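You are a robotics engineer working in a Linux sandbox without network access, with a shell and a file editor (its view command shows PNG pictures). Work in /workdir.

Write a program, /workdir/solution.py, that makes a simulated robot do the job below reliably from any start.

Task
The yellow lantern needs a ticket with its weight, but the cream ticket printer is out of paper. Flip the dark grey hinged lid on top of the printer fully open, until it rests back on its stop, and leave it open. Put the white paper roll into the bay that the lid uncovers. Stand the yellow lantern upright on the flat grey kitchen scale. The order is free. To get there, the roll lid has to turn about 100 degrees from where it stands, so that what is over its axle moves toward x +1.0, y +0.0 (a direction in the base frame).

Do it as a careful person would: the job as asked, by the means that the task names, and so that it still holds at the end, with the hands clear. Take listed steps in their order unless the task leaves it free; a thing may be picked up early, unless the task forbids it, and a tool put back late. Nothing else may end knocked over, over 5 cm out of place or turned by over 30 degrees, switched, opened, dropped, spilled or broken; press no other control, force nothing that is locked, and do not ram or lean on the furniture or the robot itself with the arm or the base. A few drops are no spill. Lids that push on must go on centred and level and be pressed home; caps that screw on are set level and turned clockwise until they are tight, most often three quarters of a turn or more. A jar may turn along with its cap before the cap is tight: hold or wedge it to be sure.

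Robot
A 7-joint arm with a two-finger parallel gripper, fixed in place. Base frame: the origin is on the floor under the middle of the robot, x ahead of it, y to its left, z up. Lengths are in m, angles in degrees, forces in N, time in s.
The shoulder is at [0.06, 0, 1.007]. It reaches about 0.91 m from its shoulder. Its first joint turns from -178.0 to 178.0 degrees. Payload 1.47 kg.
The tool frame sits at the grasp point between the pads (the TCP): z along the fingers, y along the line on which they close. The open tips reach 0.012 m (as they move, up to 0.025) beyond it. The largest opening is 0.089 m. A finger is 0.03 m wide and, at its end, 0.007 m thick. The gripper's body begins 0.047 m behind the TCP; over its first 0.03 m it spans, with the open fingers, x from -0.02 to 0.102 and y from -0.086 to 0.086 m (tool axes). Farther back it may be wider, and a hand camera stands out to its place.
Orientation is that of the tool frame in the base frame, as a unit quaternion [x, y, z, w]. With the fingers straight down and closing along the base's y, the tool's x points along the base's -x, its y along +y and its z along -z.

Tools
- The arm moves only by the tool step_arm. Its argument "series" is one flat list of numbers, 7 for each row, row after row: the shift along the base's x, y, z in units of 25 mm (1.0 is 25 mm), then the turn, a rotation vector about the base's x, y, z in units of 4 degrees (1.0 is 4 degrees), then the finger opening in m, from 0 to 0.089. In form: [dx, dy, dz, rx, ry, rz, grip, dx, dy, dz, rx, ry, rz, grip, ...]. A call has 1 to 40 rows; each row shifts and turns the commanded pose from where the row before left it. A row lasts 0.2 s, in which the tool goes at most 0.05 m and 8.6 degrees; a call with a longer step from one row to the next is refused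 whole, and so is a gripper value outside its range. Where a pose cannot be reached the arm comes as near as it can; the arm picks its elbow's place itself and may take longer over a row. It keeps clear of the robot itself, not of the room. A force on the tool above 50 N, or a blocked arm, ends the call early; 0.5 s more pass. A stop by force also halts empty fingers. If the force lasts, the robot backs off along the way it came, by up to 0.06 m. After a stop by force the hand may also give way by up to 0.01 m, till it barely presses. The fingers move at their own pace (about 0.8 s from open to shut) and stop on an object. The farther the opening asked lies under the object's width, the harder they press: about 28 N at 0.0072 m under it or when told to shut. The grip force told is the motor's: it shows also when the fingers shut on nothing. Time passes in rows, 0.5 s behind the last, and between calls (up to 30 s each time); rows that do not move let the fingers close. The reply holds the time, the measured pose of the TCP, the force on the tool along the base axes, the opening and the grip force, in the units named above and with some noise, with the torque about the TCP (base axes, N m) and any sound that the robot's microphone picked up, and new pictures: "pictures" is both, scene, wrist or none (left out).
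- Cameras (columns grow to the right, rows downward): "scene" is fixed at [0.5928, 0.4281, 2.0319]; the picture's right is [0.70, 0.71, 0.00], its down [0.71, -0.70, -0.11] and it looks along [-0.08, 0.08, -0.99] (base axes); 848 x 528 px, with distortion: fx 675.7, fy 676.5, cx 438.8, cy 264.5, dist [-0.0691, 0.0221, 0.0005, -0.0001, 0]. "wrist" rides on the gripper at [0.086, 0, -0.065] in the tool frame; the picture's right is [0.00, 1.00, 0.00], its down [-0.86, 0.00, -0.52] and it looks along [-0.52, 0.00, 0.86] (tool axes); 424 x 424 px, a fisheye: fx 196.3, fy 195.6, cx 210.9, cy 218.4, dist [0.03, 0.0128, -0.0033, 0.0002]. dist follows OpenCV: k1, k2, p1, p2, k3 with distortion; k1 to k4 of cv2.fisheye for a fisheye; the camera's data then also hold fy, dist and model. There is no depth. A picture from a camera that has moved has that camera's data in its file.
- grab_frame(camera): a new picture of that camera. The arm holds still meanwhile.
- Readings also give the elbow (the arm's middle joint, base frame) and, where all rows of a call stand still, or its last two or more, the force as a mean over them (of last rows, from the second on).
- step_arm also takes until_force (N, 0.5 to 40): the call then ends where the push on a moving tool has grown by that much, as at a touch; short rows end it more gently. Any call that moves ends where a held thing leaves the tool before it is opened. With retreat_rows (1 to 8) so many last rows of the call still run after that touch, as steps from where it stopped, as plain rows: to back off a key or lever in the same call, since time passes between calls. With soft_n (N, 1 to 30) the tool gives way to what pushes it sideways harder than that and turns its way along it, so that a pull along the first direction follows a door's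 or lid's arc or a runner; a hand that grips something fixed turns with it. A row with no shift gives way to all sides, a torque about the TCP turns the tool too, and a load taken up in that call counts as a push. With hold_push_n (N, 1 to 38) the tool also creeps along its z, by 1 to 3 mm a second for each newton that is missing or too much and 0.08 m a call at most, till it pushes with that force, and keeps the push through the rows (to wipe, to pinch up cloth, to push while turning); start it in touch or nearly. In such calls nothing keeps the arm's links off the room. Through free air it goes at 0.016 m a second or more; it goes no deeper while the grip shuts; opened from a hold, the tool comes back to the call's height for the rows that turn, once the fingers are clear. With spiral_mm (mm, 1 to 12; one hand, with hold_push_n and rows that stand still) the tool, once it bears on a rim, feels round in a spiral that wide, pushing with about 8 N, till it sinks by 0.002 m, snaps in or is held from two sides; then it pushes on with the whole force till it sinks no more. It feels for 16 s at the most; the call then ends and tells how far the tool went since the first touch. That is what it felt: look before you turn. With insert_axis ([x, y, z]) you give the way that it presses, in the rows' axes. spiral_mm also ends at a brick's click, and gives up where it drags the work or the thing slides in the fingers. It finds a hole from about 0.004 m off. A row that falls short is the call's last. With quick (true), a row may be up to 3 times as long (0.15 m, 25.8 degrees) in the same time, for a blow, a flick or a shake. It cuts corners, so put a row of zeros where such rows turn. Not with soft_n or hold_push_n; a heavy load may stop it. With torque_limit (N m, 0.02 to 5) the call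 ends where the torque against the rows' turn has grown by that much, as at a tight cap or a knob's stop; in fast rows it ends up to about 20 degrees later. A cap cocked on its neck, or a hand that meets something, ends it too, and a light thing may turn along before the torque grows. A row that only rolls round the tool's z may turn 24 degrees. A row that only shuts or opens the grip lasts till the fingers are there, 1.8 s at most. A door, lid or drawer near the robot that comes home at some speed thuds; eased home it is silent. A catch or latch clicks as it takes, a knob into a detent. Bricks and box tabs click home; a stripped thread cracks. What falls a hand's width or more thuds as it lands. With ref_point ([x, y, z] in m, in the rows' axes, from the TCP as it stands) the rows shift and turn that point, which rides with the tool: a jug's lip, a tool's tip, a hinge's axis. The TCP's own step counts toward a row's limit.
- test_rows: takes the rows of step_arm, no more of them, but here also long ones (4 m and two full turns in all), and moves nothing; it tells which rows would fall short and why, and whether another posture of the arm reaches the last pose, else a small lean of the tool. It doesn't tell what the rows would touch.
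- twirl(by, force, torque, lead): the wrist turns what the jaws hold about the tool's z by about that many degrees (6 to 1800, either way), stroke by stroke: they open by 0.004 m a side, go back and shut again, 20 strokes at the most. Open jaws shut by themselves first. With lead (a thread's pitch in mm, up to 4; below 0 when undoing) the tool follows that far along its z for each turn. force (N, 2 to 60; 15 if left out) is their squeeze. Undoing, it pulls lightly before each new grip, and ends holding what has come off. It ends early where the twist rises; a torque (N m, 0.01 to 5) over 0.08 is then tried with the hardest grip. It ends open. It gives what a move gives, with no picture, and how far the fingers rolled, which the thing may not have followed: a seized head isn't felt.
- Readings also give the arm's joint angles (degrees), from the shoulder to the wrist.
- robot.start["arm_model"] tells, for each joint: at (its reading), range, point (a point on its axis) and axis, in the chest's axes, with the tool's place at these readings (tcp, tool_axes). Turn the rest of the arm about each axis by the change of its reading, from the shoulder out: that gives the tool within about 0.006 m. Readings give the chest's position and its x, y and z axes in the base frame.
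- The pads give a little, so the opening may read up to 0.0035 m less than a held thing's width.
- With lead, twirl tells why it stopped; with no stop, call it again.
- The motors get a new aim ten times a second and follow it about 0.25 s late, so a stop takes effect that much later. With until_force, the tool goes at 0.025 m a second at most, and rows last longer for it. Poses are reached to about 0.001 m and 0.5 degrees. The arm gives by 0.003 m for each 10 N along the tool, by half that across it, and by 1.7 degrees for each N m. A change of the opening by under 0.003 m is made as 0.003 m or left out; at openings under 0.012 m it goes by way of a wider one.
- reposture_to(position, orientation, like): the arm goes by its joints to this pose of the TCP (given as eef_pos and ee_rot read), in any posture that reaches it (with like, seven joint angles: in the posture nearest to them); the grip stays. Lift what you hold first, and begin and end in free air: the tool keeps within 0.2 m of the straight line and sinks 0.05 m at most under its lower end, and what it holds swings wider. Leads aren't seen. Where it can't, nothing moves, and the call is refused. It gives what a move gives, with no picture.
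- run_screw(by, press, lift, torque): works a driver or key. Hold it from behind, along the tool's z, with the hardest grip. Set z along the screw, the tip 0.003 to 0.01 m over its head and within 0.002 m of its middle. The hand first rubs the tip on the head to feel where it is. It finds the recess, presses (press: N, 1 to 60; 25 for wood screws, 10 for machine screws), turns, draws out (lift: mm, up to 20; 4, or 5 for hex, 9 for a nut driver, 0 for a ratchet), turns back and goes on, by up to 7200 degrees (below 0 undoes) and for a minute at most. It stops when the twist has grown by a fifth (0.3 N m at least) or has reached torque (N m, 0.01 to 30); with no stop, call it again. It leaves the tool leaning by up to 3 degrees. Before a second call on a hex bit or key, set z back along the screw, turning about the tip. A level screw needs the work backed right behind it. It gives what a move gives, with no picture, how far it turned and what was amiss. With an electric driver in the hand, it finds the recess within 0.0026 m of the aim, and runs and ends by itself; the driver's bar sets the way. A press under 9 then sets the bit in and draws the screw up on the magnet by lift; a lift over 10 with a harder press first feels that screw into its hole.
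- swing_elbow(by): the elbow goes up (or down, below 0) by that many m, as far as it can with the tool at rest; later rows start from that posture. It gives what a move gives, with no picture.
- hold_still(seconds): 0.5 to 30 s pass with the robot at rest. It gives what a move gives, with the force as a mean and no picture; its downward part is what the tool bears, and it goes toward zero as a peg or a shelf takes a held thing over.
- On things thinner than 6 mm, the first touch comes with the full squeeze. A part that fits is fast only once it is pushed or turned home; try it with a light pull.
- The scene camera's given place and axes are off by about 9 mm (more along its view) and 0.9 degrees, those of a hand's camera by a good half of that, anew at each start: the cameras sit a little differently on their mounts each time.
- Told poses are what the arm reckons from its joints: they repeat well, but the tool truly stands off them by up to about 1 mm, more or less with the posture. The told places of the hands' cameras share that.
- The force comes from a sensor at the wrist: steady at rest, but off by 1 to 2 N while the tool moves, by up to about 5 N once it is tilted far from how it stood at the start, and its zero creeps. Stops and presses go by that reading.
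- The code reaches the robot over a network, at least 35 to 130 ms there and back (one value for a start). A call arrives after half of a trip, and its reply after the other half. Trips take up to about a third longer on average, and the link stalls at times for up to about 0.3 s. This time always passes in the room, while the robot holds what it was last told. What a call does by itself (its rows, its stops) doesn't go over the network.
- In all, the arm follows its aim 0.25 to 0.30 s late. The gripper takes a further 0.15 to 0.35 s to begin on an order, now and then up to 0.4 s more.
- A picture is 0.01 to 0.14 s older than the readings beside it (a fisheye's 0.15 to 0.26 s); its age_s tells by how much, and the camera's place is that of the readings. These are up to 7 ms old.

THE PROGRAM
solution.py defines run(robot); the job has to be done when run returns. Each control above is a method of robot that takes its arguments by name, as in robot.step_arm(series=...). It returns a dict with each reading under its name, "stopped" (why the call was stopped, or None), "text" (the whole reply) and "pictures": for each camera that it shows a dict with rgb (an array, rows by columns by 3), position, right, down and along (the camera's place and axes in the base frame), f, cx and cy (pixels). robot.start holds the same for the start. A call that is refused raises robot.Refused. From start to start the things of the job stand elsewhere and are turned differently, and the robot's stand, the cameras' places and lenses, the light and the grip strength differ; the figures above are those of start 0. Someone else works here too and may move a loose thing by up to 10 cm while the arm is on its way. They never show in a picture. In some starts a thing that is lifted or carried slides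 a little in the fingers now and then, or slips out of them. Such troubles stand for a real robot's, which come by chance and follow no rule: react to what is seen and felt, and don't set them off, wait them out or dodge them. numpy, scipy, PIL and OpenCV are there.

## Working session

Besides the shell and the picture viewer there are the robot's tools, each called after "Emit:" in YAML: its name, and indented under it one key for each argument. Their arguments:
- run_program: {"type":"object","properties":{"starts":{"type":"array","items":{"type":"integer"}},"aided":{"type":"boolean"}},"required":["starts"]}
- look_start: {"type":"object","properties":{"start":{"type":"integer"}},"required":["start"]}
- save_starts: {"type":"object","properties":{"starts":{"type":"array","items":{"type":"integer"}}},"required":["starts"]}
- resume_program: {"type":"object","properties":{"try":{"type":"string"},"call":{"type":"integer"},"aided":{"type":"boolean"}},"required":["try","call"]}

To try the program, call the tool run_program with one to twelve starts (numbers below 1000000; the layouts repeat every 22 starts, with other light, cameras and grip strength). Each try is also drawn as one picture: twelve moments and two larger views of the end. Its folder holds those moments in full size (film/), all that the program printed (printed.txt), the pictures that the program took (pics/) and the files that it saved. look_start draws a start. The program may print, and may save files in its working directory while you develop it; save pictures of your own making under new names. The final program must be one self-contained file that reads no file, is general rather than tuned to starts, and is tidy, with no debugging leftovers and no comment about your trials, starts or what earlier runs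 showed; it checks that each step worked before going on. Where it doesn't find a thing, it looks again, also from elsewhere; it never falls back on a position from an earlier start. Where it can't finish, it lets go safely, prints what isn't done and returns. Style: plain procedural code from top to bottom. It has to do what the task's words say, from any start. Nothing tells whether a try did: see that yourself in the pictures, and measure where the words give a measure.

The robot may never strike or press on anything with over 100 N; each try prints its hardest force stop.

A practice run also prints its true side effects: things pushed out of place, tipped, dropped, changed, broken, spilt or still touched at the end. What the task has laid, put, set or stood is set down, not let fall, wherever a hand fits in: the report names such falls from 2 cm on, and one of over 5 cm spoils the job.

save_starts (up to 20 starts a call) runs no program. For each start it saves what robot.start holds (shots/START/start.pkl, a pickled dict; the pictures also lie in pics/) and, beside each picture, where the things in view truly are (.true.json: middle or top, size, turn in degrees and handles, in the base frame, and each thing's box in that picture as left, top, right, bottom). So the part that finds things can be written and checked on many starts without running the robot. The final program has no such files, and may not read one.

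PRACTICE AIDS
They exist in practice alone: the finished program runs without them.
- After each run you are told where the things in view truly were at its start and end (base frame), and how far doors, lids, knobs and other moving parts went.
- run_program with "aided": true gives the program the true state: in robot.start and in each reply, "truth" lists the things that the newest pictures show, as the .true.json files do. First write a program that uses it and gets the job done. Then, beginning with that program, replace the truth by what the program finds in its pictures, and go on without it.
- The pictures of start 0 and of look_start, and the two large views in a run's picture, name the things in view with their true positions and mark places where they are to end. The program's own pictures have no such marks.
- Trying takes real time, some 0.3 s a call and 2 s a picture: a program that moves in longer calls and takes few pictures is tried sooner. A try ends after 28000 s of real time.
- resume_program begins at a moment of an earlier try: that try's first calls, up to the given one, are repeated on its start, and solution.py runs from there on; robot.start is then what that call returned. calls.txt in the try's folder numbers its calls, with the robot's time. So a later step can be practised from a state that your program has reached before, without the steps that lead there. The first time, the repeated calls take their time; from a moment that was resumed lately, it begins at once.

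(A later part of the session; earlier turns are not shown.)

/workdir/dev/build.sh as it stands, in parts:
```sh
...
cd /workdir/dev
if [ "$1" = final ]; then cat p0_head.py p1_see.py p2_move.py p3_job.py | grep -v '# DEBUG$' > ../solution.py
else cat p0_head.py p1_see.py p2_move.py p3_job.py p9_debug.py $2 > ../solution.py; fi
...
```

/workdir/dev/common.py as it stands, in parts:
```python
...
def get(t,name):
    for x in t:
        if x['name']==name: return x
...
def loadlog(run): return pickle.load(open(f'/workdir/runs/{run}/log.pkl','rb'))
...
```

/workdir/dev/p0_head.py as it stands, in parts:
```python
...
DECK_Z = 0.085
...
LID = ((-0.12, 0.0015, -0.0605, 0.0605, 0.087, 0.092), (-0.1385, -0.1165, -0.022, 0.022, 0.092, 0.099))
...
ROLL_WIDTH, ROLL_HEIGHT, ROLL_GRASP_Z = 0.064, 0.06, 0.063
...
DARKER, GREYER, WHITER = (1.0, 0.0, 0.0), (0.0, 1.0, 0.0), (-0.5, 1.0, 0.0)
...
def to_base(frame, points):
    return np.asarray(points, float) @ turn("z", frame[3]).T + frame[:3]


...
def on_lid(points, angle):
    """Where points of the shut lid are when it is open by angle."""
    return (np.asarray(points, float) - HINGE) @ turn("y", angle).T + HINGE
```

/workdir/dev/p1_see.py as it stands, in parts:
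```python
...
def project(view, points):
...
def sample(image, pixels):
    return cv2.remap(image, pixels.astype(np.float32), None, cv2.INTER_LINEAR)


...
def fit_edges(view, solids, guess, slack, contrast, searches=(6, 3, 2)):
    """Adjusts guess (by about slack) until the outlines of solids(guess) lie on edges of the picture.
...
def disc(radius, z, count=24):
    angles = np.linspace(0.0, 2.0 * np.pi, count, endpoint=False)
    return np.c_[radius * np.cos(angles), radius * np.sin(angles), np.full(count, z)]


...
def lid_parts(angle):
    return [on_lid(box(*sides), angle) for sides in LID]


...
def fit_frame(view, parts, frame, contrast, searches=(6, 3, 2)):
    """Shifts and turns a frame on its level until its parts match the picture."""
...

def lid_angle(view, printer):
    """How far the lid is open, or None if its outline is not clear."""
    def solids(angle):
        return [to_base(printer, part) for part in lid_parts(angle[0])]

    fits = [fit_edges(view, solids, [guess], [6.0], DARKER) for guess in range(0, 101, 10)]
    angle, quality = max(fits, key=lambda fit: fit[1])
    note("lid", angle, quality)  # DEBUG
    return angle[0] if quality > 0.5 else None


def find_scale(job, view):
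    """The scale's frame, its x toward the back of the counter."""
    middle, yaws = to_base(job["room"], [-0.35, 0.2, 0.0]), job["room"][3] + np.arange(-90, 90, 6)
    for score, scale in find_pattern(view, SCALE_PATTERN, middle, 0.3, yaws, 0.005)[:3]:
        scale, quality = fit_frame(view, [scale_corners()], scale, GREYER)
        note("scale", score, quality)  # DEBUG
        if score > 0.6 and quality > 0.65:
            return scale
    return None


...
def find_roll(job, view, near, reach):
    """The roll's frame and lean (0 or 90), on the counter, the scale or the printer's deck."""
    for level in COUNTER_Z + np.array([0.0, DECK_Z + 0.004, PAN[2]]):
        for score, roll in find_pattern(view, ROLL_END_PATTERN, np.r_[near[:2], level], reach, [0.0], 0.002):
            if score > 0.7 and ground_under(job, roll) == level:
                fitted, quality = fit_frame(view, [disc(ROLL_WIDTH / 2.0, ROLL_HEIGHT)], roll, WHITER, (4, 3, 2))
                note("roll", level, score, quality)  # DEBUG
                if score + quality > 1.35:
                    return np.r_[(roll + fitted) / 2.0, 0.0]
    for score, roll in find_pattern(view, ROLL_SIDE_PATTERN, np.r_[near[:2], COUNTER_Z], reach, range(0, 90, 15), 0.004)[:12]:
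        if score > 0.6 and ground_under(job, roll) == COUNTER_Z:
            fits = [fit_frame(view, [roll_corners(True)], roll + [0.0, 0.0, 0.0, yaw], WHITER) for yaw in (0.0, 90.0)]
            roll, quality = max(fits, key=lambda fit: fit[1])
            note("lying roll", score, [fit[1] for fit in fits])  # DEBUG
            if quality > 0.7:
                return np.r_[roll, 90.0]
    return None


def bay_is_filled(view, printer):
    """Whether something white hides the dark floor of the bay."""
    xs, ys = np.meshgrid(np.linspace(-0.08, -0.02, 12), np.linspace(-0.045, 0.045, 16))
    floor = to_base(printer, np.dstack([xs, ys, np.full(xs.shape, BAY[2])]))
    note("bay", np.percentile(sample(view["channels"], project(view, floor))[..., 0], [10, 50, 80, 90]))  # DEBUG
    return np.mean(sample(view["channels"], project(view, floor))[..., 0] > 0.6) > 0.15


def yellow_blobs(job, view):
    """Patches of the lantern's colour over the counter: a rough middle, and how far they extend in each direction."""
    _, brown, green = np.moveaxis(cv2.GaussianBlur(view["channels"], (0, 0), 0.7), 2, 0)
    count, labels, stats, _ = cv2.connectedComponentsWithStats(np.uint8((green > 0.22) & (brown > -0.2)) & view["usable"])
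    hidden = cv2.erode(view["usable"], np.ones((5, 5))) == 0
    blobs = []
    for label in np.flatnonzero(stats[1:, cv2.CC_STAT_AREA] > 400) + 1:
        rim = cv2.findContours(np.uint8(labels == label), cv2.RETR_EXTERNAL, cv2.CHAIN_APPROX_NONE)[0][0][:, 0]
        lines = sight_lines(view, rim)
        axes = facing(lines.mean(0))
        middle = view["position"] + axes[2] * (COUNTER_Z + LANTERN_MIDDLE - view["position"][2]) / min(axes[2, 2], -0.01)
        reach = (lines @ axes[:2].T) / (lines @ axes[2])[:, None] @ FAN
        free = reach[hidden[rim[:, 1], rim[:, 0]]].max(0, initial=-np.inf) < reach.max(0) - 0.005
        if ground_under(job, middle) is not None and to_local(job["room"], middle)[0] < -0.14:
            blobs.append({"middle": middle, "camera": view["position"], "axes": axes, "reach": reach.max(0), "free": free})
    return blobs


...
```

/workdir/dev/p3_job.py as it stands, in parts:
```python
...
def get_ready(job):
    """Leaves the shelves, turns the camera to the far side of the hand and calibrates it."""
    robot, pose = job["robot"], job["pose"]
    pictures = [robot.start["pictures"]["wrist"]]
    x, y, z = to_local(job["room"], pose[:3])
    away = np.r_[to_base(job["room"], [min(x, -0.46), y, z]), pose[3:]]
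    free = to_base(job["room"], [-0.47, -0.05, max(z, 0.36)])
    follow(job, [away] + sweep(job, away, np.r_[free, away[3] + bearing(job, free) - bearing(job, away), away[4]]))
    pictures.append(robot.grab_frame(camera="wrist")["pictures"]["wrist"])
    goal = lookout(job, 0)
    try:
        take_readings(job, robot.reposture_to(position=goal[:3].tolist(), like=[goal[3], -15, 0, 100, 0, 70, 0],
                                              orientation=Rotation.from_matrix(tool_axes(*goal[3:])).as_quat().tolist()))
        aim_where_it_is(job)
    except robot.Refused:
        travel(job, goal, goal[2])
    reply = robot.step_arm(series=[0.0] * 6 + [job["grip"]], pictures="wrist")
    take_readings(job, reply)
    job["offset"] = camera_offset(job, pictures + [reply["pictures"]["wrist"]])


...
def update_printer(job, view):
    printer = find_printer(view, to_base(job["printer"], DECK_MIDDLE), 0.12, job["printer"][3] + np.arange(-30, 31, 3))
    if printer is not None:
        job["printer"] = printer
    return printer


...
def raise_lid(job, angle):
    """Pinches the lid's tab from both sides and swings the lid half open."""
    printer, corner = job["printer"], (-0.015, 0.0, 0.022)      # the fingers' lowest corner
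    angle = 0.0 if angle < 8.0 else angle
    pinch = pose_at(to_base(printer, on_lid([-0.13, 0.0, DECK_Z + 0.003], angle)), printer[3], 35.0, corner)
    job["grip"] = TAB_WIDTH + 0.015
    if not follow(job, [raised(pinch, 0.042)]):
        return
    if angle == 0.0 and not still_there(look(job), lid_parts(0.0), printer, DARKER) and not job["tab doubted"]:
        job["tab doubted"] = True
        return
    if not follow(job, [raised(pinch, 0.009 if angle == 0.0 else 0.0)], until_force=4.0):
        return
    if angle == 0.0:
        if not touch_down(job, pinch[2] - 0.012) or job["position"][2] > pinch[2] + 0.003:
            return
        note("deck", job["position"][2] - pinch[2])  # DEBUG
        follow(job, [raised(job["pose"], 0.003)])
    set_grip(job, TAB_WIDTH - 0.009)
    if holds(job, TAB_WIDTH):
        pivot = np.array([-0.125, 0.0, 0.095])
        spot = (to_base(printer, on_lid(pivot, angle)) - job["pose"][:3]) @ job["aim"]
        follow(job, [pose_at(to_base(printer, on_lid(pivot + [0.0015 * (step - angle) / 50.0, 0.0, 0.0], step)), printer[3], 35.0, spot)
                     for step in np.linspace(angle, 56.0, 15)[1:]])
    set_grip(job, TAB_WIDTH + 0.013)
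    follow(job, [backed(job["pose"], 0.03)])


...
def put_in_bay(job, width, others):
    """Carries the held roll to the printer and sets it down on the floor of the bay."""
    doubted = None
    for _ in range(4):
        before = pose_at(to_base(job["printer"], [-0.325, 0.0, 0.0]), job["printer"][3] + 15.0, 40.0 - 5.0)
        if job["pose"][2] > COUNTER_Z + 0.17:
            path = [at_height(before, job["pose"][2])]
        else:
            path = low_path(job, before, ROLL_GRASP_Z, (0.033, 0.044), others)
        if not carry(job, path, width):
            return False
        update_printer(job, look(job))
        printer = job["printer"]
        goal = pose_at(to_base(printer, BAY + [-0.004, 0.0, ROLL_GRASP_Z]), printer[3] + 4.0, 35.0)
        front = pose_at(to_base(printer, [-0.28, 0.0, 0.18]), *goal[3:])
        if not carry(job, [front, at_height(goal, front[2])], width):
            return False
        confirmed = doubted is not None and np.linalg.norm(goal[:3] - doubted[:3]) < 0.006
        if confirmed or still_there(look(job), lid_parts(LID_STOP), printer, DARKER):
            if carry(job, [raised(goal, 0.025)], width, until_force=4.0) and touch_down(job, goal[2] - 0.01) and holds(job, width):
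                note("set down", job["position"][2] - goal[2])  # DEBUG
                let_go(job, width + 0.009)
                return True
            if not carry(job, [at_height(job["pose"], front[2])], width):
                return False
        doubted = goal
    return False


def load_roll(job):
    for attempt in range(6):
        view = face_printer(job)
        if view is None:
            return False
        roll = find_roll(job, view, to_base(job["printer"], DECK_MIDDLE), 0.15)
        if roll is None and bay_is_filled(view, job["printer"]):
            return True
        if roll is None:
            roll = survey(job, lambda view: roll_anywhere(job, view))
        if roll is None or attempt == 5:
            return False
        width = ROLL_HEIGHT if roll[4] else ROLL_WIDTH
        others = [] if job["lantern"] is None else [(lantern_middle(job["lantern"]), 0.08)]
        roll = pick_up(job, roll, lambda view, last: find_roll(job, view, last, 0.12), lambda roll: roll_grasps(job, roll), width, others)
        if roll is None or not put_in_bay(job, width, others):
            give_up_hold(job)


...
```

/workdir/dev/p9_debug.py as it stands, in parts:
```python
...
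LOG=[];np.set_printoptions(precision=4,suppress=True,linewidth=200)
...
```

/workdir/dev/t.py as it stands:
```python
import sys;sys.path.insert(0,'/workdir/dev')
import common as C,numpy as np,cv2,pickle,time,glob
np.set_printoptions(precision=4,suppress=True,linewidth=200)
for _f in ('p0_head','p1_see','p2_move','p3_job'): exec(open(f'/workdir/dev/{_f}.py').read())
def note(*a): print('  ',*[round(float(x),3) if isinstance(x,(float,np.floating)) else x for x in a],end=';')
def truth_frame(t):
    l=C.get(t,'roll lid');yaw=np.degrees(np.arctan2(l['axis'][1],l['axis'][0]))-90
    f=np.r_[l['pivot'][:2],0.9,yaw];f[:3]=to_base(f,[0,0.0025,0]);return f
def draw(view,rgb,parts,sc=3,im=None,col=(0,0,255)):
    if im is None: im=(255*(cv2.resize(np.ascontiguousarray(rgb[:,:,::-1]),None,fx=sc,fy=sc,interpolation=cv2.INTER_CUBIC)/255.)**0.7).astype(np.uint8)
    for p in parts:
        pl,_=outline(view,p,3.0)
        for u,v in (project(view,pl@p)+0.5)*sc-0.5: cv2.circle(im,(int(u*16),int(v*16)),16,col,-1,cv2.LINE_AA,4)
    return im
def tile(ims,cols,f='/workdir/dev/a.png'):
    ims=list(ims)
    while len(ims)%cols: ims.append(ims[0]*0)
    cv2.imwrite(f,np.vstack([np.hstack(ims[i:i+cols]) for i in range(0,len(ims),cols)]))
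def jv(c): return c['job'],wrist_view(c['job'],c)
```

View /workdir/dev/m.png

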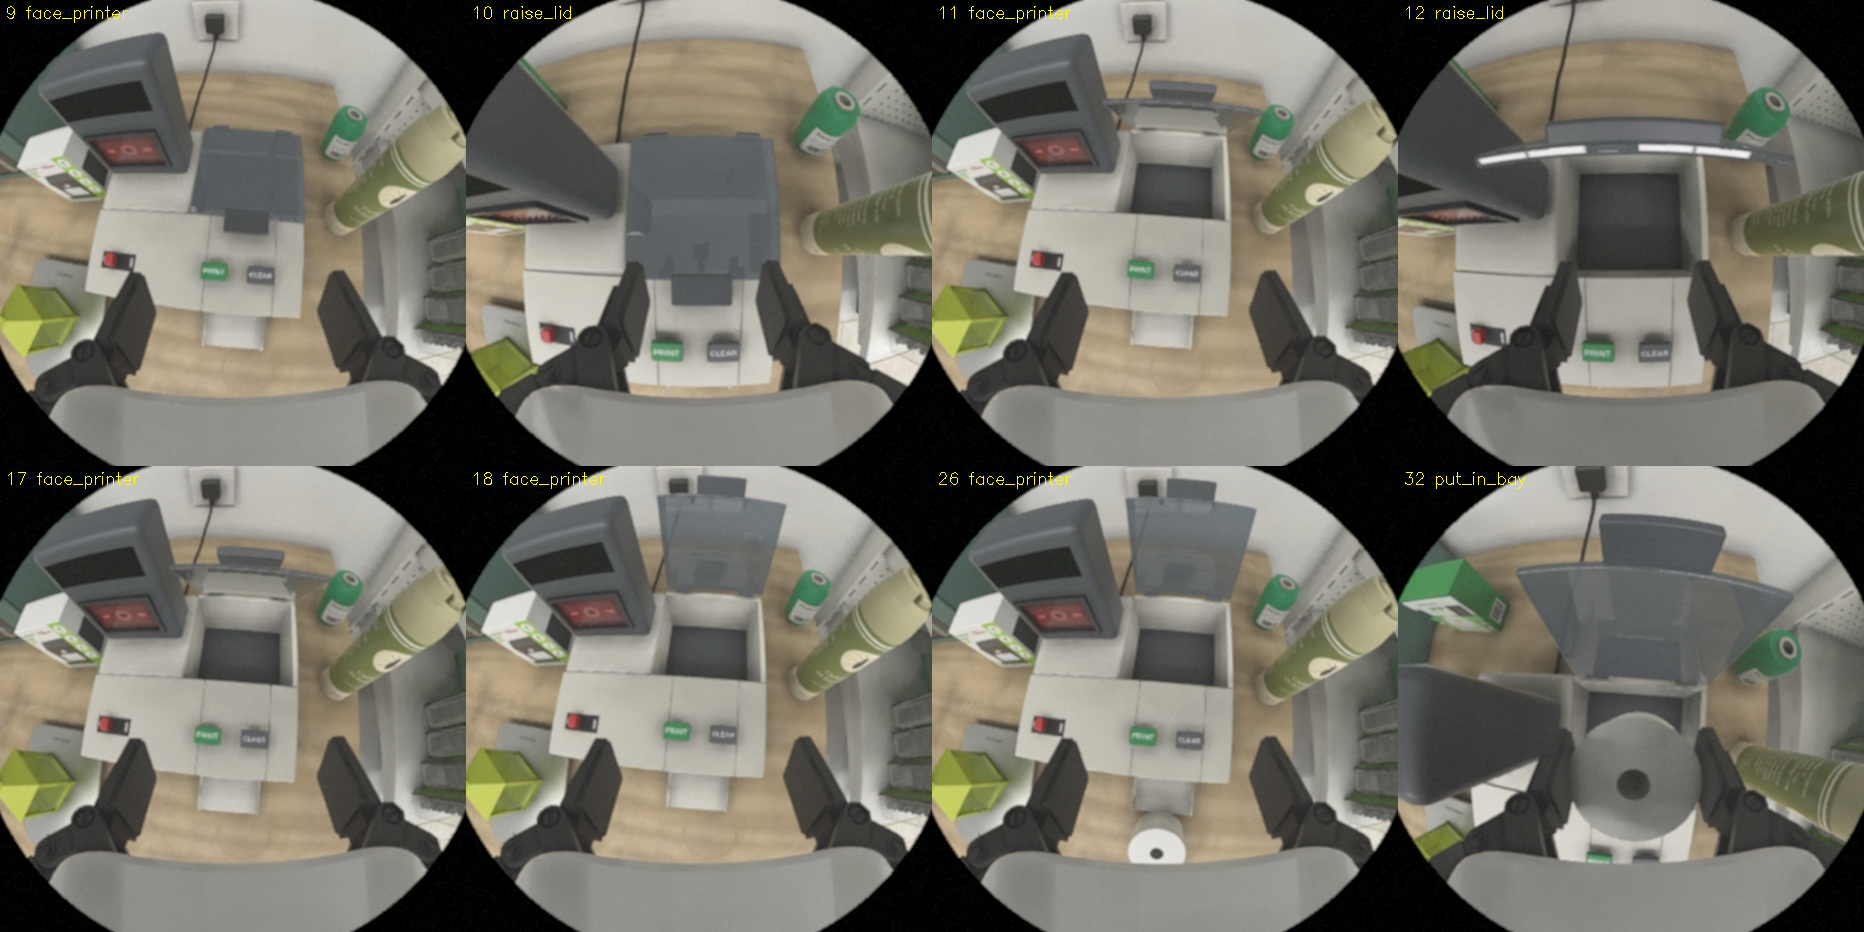

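```bash
cd /workdir/dev; python3 - <<'E'
s=open('p1_see.py').read()
a=s.index('def lid_angle(');b=s.index('def find_scale(')
s=s[:a]+'''def bright_share(view, frame, sides, angle=0.0):
    """How much of the top of a box looks bright; the box turns about the hinge by angle."""
    xs, ys = np.meshgrid(np.linspace(*sides[:2], 14)[1:-1], np.linspace(*sides[2:4], 14)[1:-1])
    points = to_base(frame, on_lid(np.dstack([xs, ys, np.full(xs.shape, sides[5])]), angle))
    return np.mean(sample(view["channels"], project(view, points))[..., 0] > 0.65)


def lid_angle(view, printer):
    """How far the lid is open, or None if it is not clear, as when it is seen edge on."""
    def solids(state):
        return [to_base(printer, part + [0.0, *state[1:]]) for part in lid_parts(state[0])]

    fits = [fit_edges(view, solids, (guess, 0.0, 0.0), (6.0, 0.002, 0.001), DARKER) for guess in range(0, 101, 10)]
    for state, quality in sorted(fits, key=lambda fit: -fit[1]):
        note("lid", state, quality, [bright_share(view, printer, sides, state[0]) for sides in LID])  # DEBUG
        if quality < 0.5:
            break
        if all(bright_share(view, printer, sides, state[0]) < 0.2 for sides in LID[state[0] > 45.0:]):
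            return state[0]
    return None


'''+s[b:]
s=s.replace('for sides in LID[state[0] > 45.0:]):','for sides in (LID if state[0] < 45.0 else LID[1:])):')
a=s.index('def bay_is_filled(');b=s.index('def yellow_blobs(')
s=s[:a]+s[b:]
s=s.replace('''                fitted, quality = fit_frame(view, [disc(ROLL_WIDTH / 2.0, ROLL_HEIGHT)], roll, WHITER, (4, 3, 2))
                note("roll", level, score, quality)  # DEBUG
                if score + quality > 1.35:
                    return np.r_[(roll + fitted) / 2.0, 0.0]
''','''                foot, quality = fit_edges(view, lambda foot: [foot + disc(ROLL_WIDTH / 2.0, ROLL_HEIGHT)], roll[:3],
                                          (0.005, 0.005, 0.004), WHITER, (5, 3, 2))
                note("roll", level, score, quality, foot - roll[:3])  # DEBUG
                if quality > 0.45 and score + quality > 1.35:
                    return np.r_[foot if foot[2] > level + 0.005 else roll[:3], 0.0, 0.0]
''')
open('p1_see.py','w').write(s)
s=open('p3_job.py').read()
s=s.replace('bay_is_filled(view, job["printer"])','bright_share(view, job["printer"], BAY_FLOOR) > 0.15')
s=s.replace('on_lid([-0.13, 0.0, DECK_Z','on_lid([-0.132, 0.0, DECK_Z').replace('pivot = np.array([-0.125,','pivot = np.array([-0.127,')
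s=s.replace('''    job["offset"] = camera_offset''','''    LOG.append(dict(name="cal", tag="cal", pictures=pictures + [reply["pictures"]["wrist"]], job={k: job[k] for k in ("position", "axes", "width")}))  # DEBUG
    job["offset"] = camera_offset''')
s=s.replace('40.0 - 5.0','35.0')
open('p3_job.py','w').write(s)
s=open('p0_head.py').read()
s=s.replace('LID = (','BAY_FLOOR = (-0.085, -0.015, -0.052, 0.052, 0.012, 0.012)      # the part that shows from the front\nLID = (')
open('p0_head.py','w').write(s)
E
cat > t5.py <<'E'
from t import *
for run in sys.argv[1:]:
    for i,c in enumerate(C.loadlog(run)):
        if c['tag']!='face_printer': continue
        j,v=jv(c);update_printer(j,v);a=lid_angle(v,j['printer']);print('=>',i,a and round(a,1),C.get(c['truth'],'roll lid')['now'],round(bright_share(v,j['printer'],BAY_FLOOR),2))
E
python3 t5.py 008_start14 008_start0 | sed 's/np.float64//g; s/\(\.[0-9][0-9][0-9]\)[0-9]*/\1/g' | cut -c1-250
```

```text
   printer 0.816 0.976;   lid [ 1.676  0.000 -0.000] 0.744 [(0.0), (0.0)];=> 9 1.7 -0.0 0.0
   printer 0.871 0.929;   lid [ 1.836  -0.000 -0.000] 0.532 [(0.479), (0.583)];   lid [ 1.882 -0.000 -0.000] 0.526 [(0.479), (0.583)];   lid [60.124  0.003  0.000] 0.497 [(0.576), (0.569)];=> 11 None 56.5 0.0
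   printer 0.883 0.929;   lid [ 1.846 -0.000 -0.001 ] 0.538 [(0.479), (0.583)];   lid [ 1.925 -0.000 -0.001] 0.532 [(0.479), (0.583)];   lid [60.216  0.003  0.000] 0.517 [(0.597), (0.618)];   lid [68.899 -0.001  0.000] 0.457 [(0.541), (1.0)];=> 13 No
   printer 0.874 0.917;   lid [ 1.835  -0.000 -0.000] 0.532 [(0.479), (0.583)];   lid [ 1.910 -0.000 -0.000] 0.526 [(0.479), (0.583)];   lid [60.155   0.003  0.000] 0.503 [(0.611), (0.604)];   lid [68.751 -0.000  0.000] 0.457 [(0.541), (1.0)];=> 15 N
   printer 0.882 0.929;   lid [60.166  0.003  0.000] 0.55 [(0.604), (0.659)];   lid [ 1.902 -0.000 -0.001] 0.532 [(0.479), (0.583)];   lid [ 1.957 -0.000 -0.001] 0.526 [(0.479), (0.583)];   lid [68.881 -0.000  0.000] 0.451 [(0.541), (1.0)];=> 17 None
   printer 0.88 0.94;   lid [99.999  0.000  0.002] 0.762 [(0.020), (0.0)];=> 18 100.0 100.0 0.0
   printer 0.874 0.929;   lid [100.166   0.000   0.002] 0.762 [(0.027), (0.0)];=> 19 100.2 100.0 0.0
   printer 0.871 0.952;   lid [99.135  0.000  0.001] 0.774 [(0.020), (0.0)];=> 26 99.1 100.0 0.0
   printer 0.824 0.94;   lid [99.887  0.000  0.002] 0.768 [(0.020), (0.0)];=> 33 99.9 100.0 0.56
   printer 0.827 0.917;   lid [100.127   0.000   0.002] 0.786 [(0.013), (0.0)];=> 35 100.1 100.0 0.56
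   printer 0.827 0.929;   lid [100.232   0.000   0.002] 0.792 [(0.020), (0.0)];=> 36 100.2 100.0 0.56
   printer 0.808 0.951;   lid [ 1.885  0.000 -0.001] 0.738 [(0.0), (0.0)];=> 9 1.9 -0.0 0.0
   printer 0.877 0.938;   lid [ 1.953  0.     -0.001] 0.436 [(0.437), (0.583)];=> 11 None 56.2 0.0
   printer 0.877 0.975;   lid [100.224   0.000   0.000] 0.775 [(0.0), (0.0)];=> 12 100.2 100.0 0.0
   printer 0.876 0.951;   lid [100.270   0.000   0.000] 0.783 [(0.0), (0.0)];=> 13 100.3 100.0 0.0
   printer 0.792 0.963;   lid [100.406   0.000   0.    ] 0.792 [(0.0), (0.0)];=> 21 100.4 100.0 0.65
   printer 0.803 0.975;   lid [100.529   0.000   0.000] 0.799 [(0.0), (0.0)];=> 23 100.5 100.0 0.65
   printer 0.803 0.963;   lid [100.476   0.000   0.000] 0.786 [(0.0), (0.0)];=> 24 100.5 100.0 0.65
```

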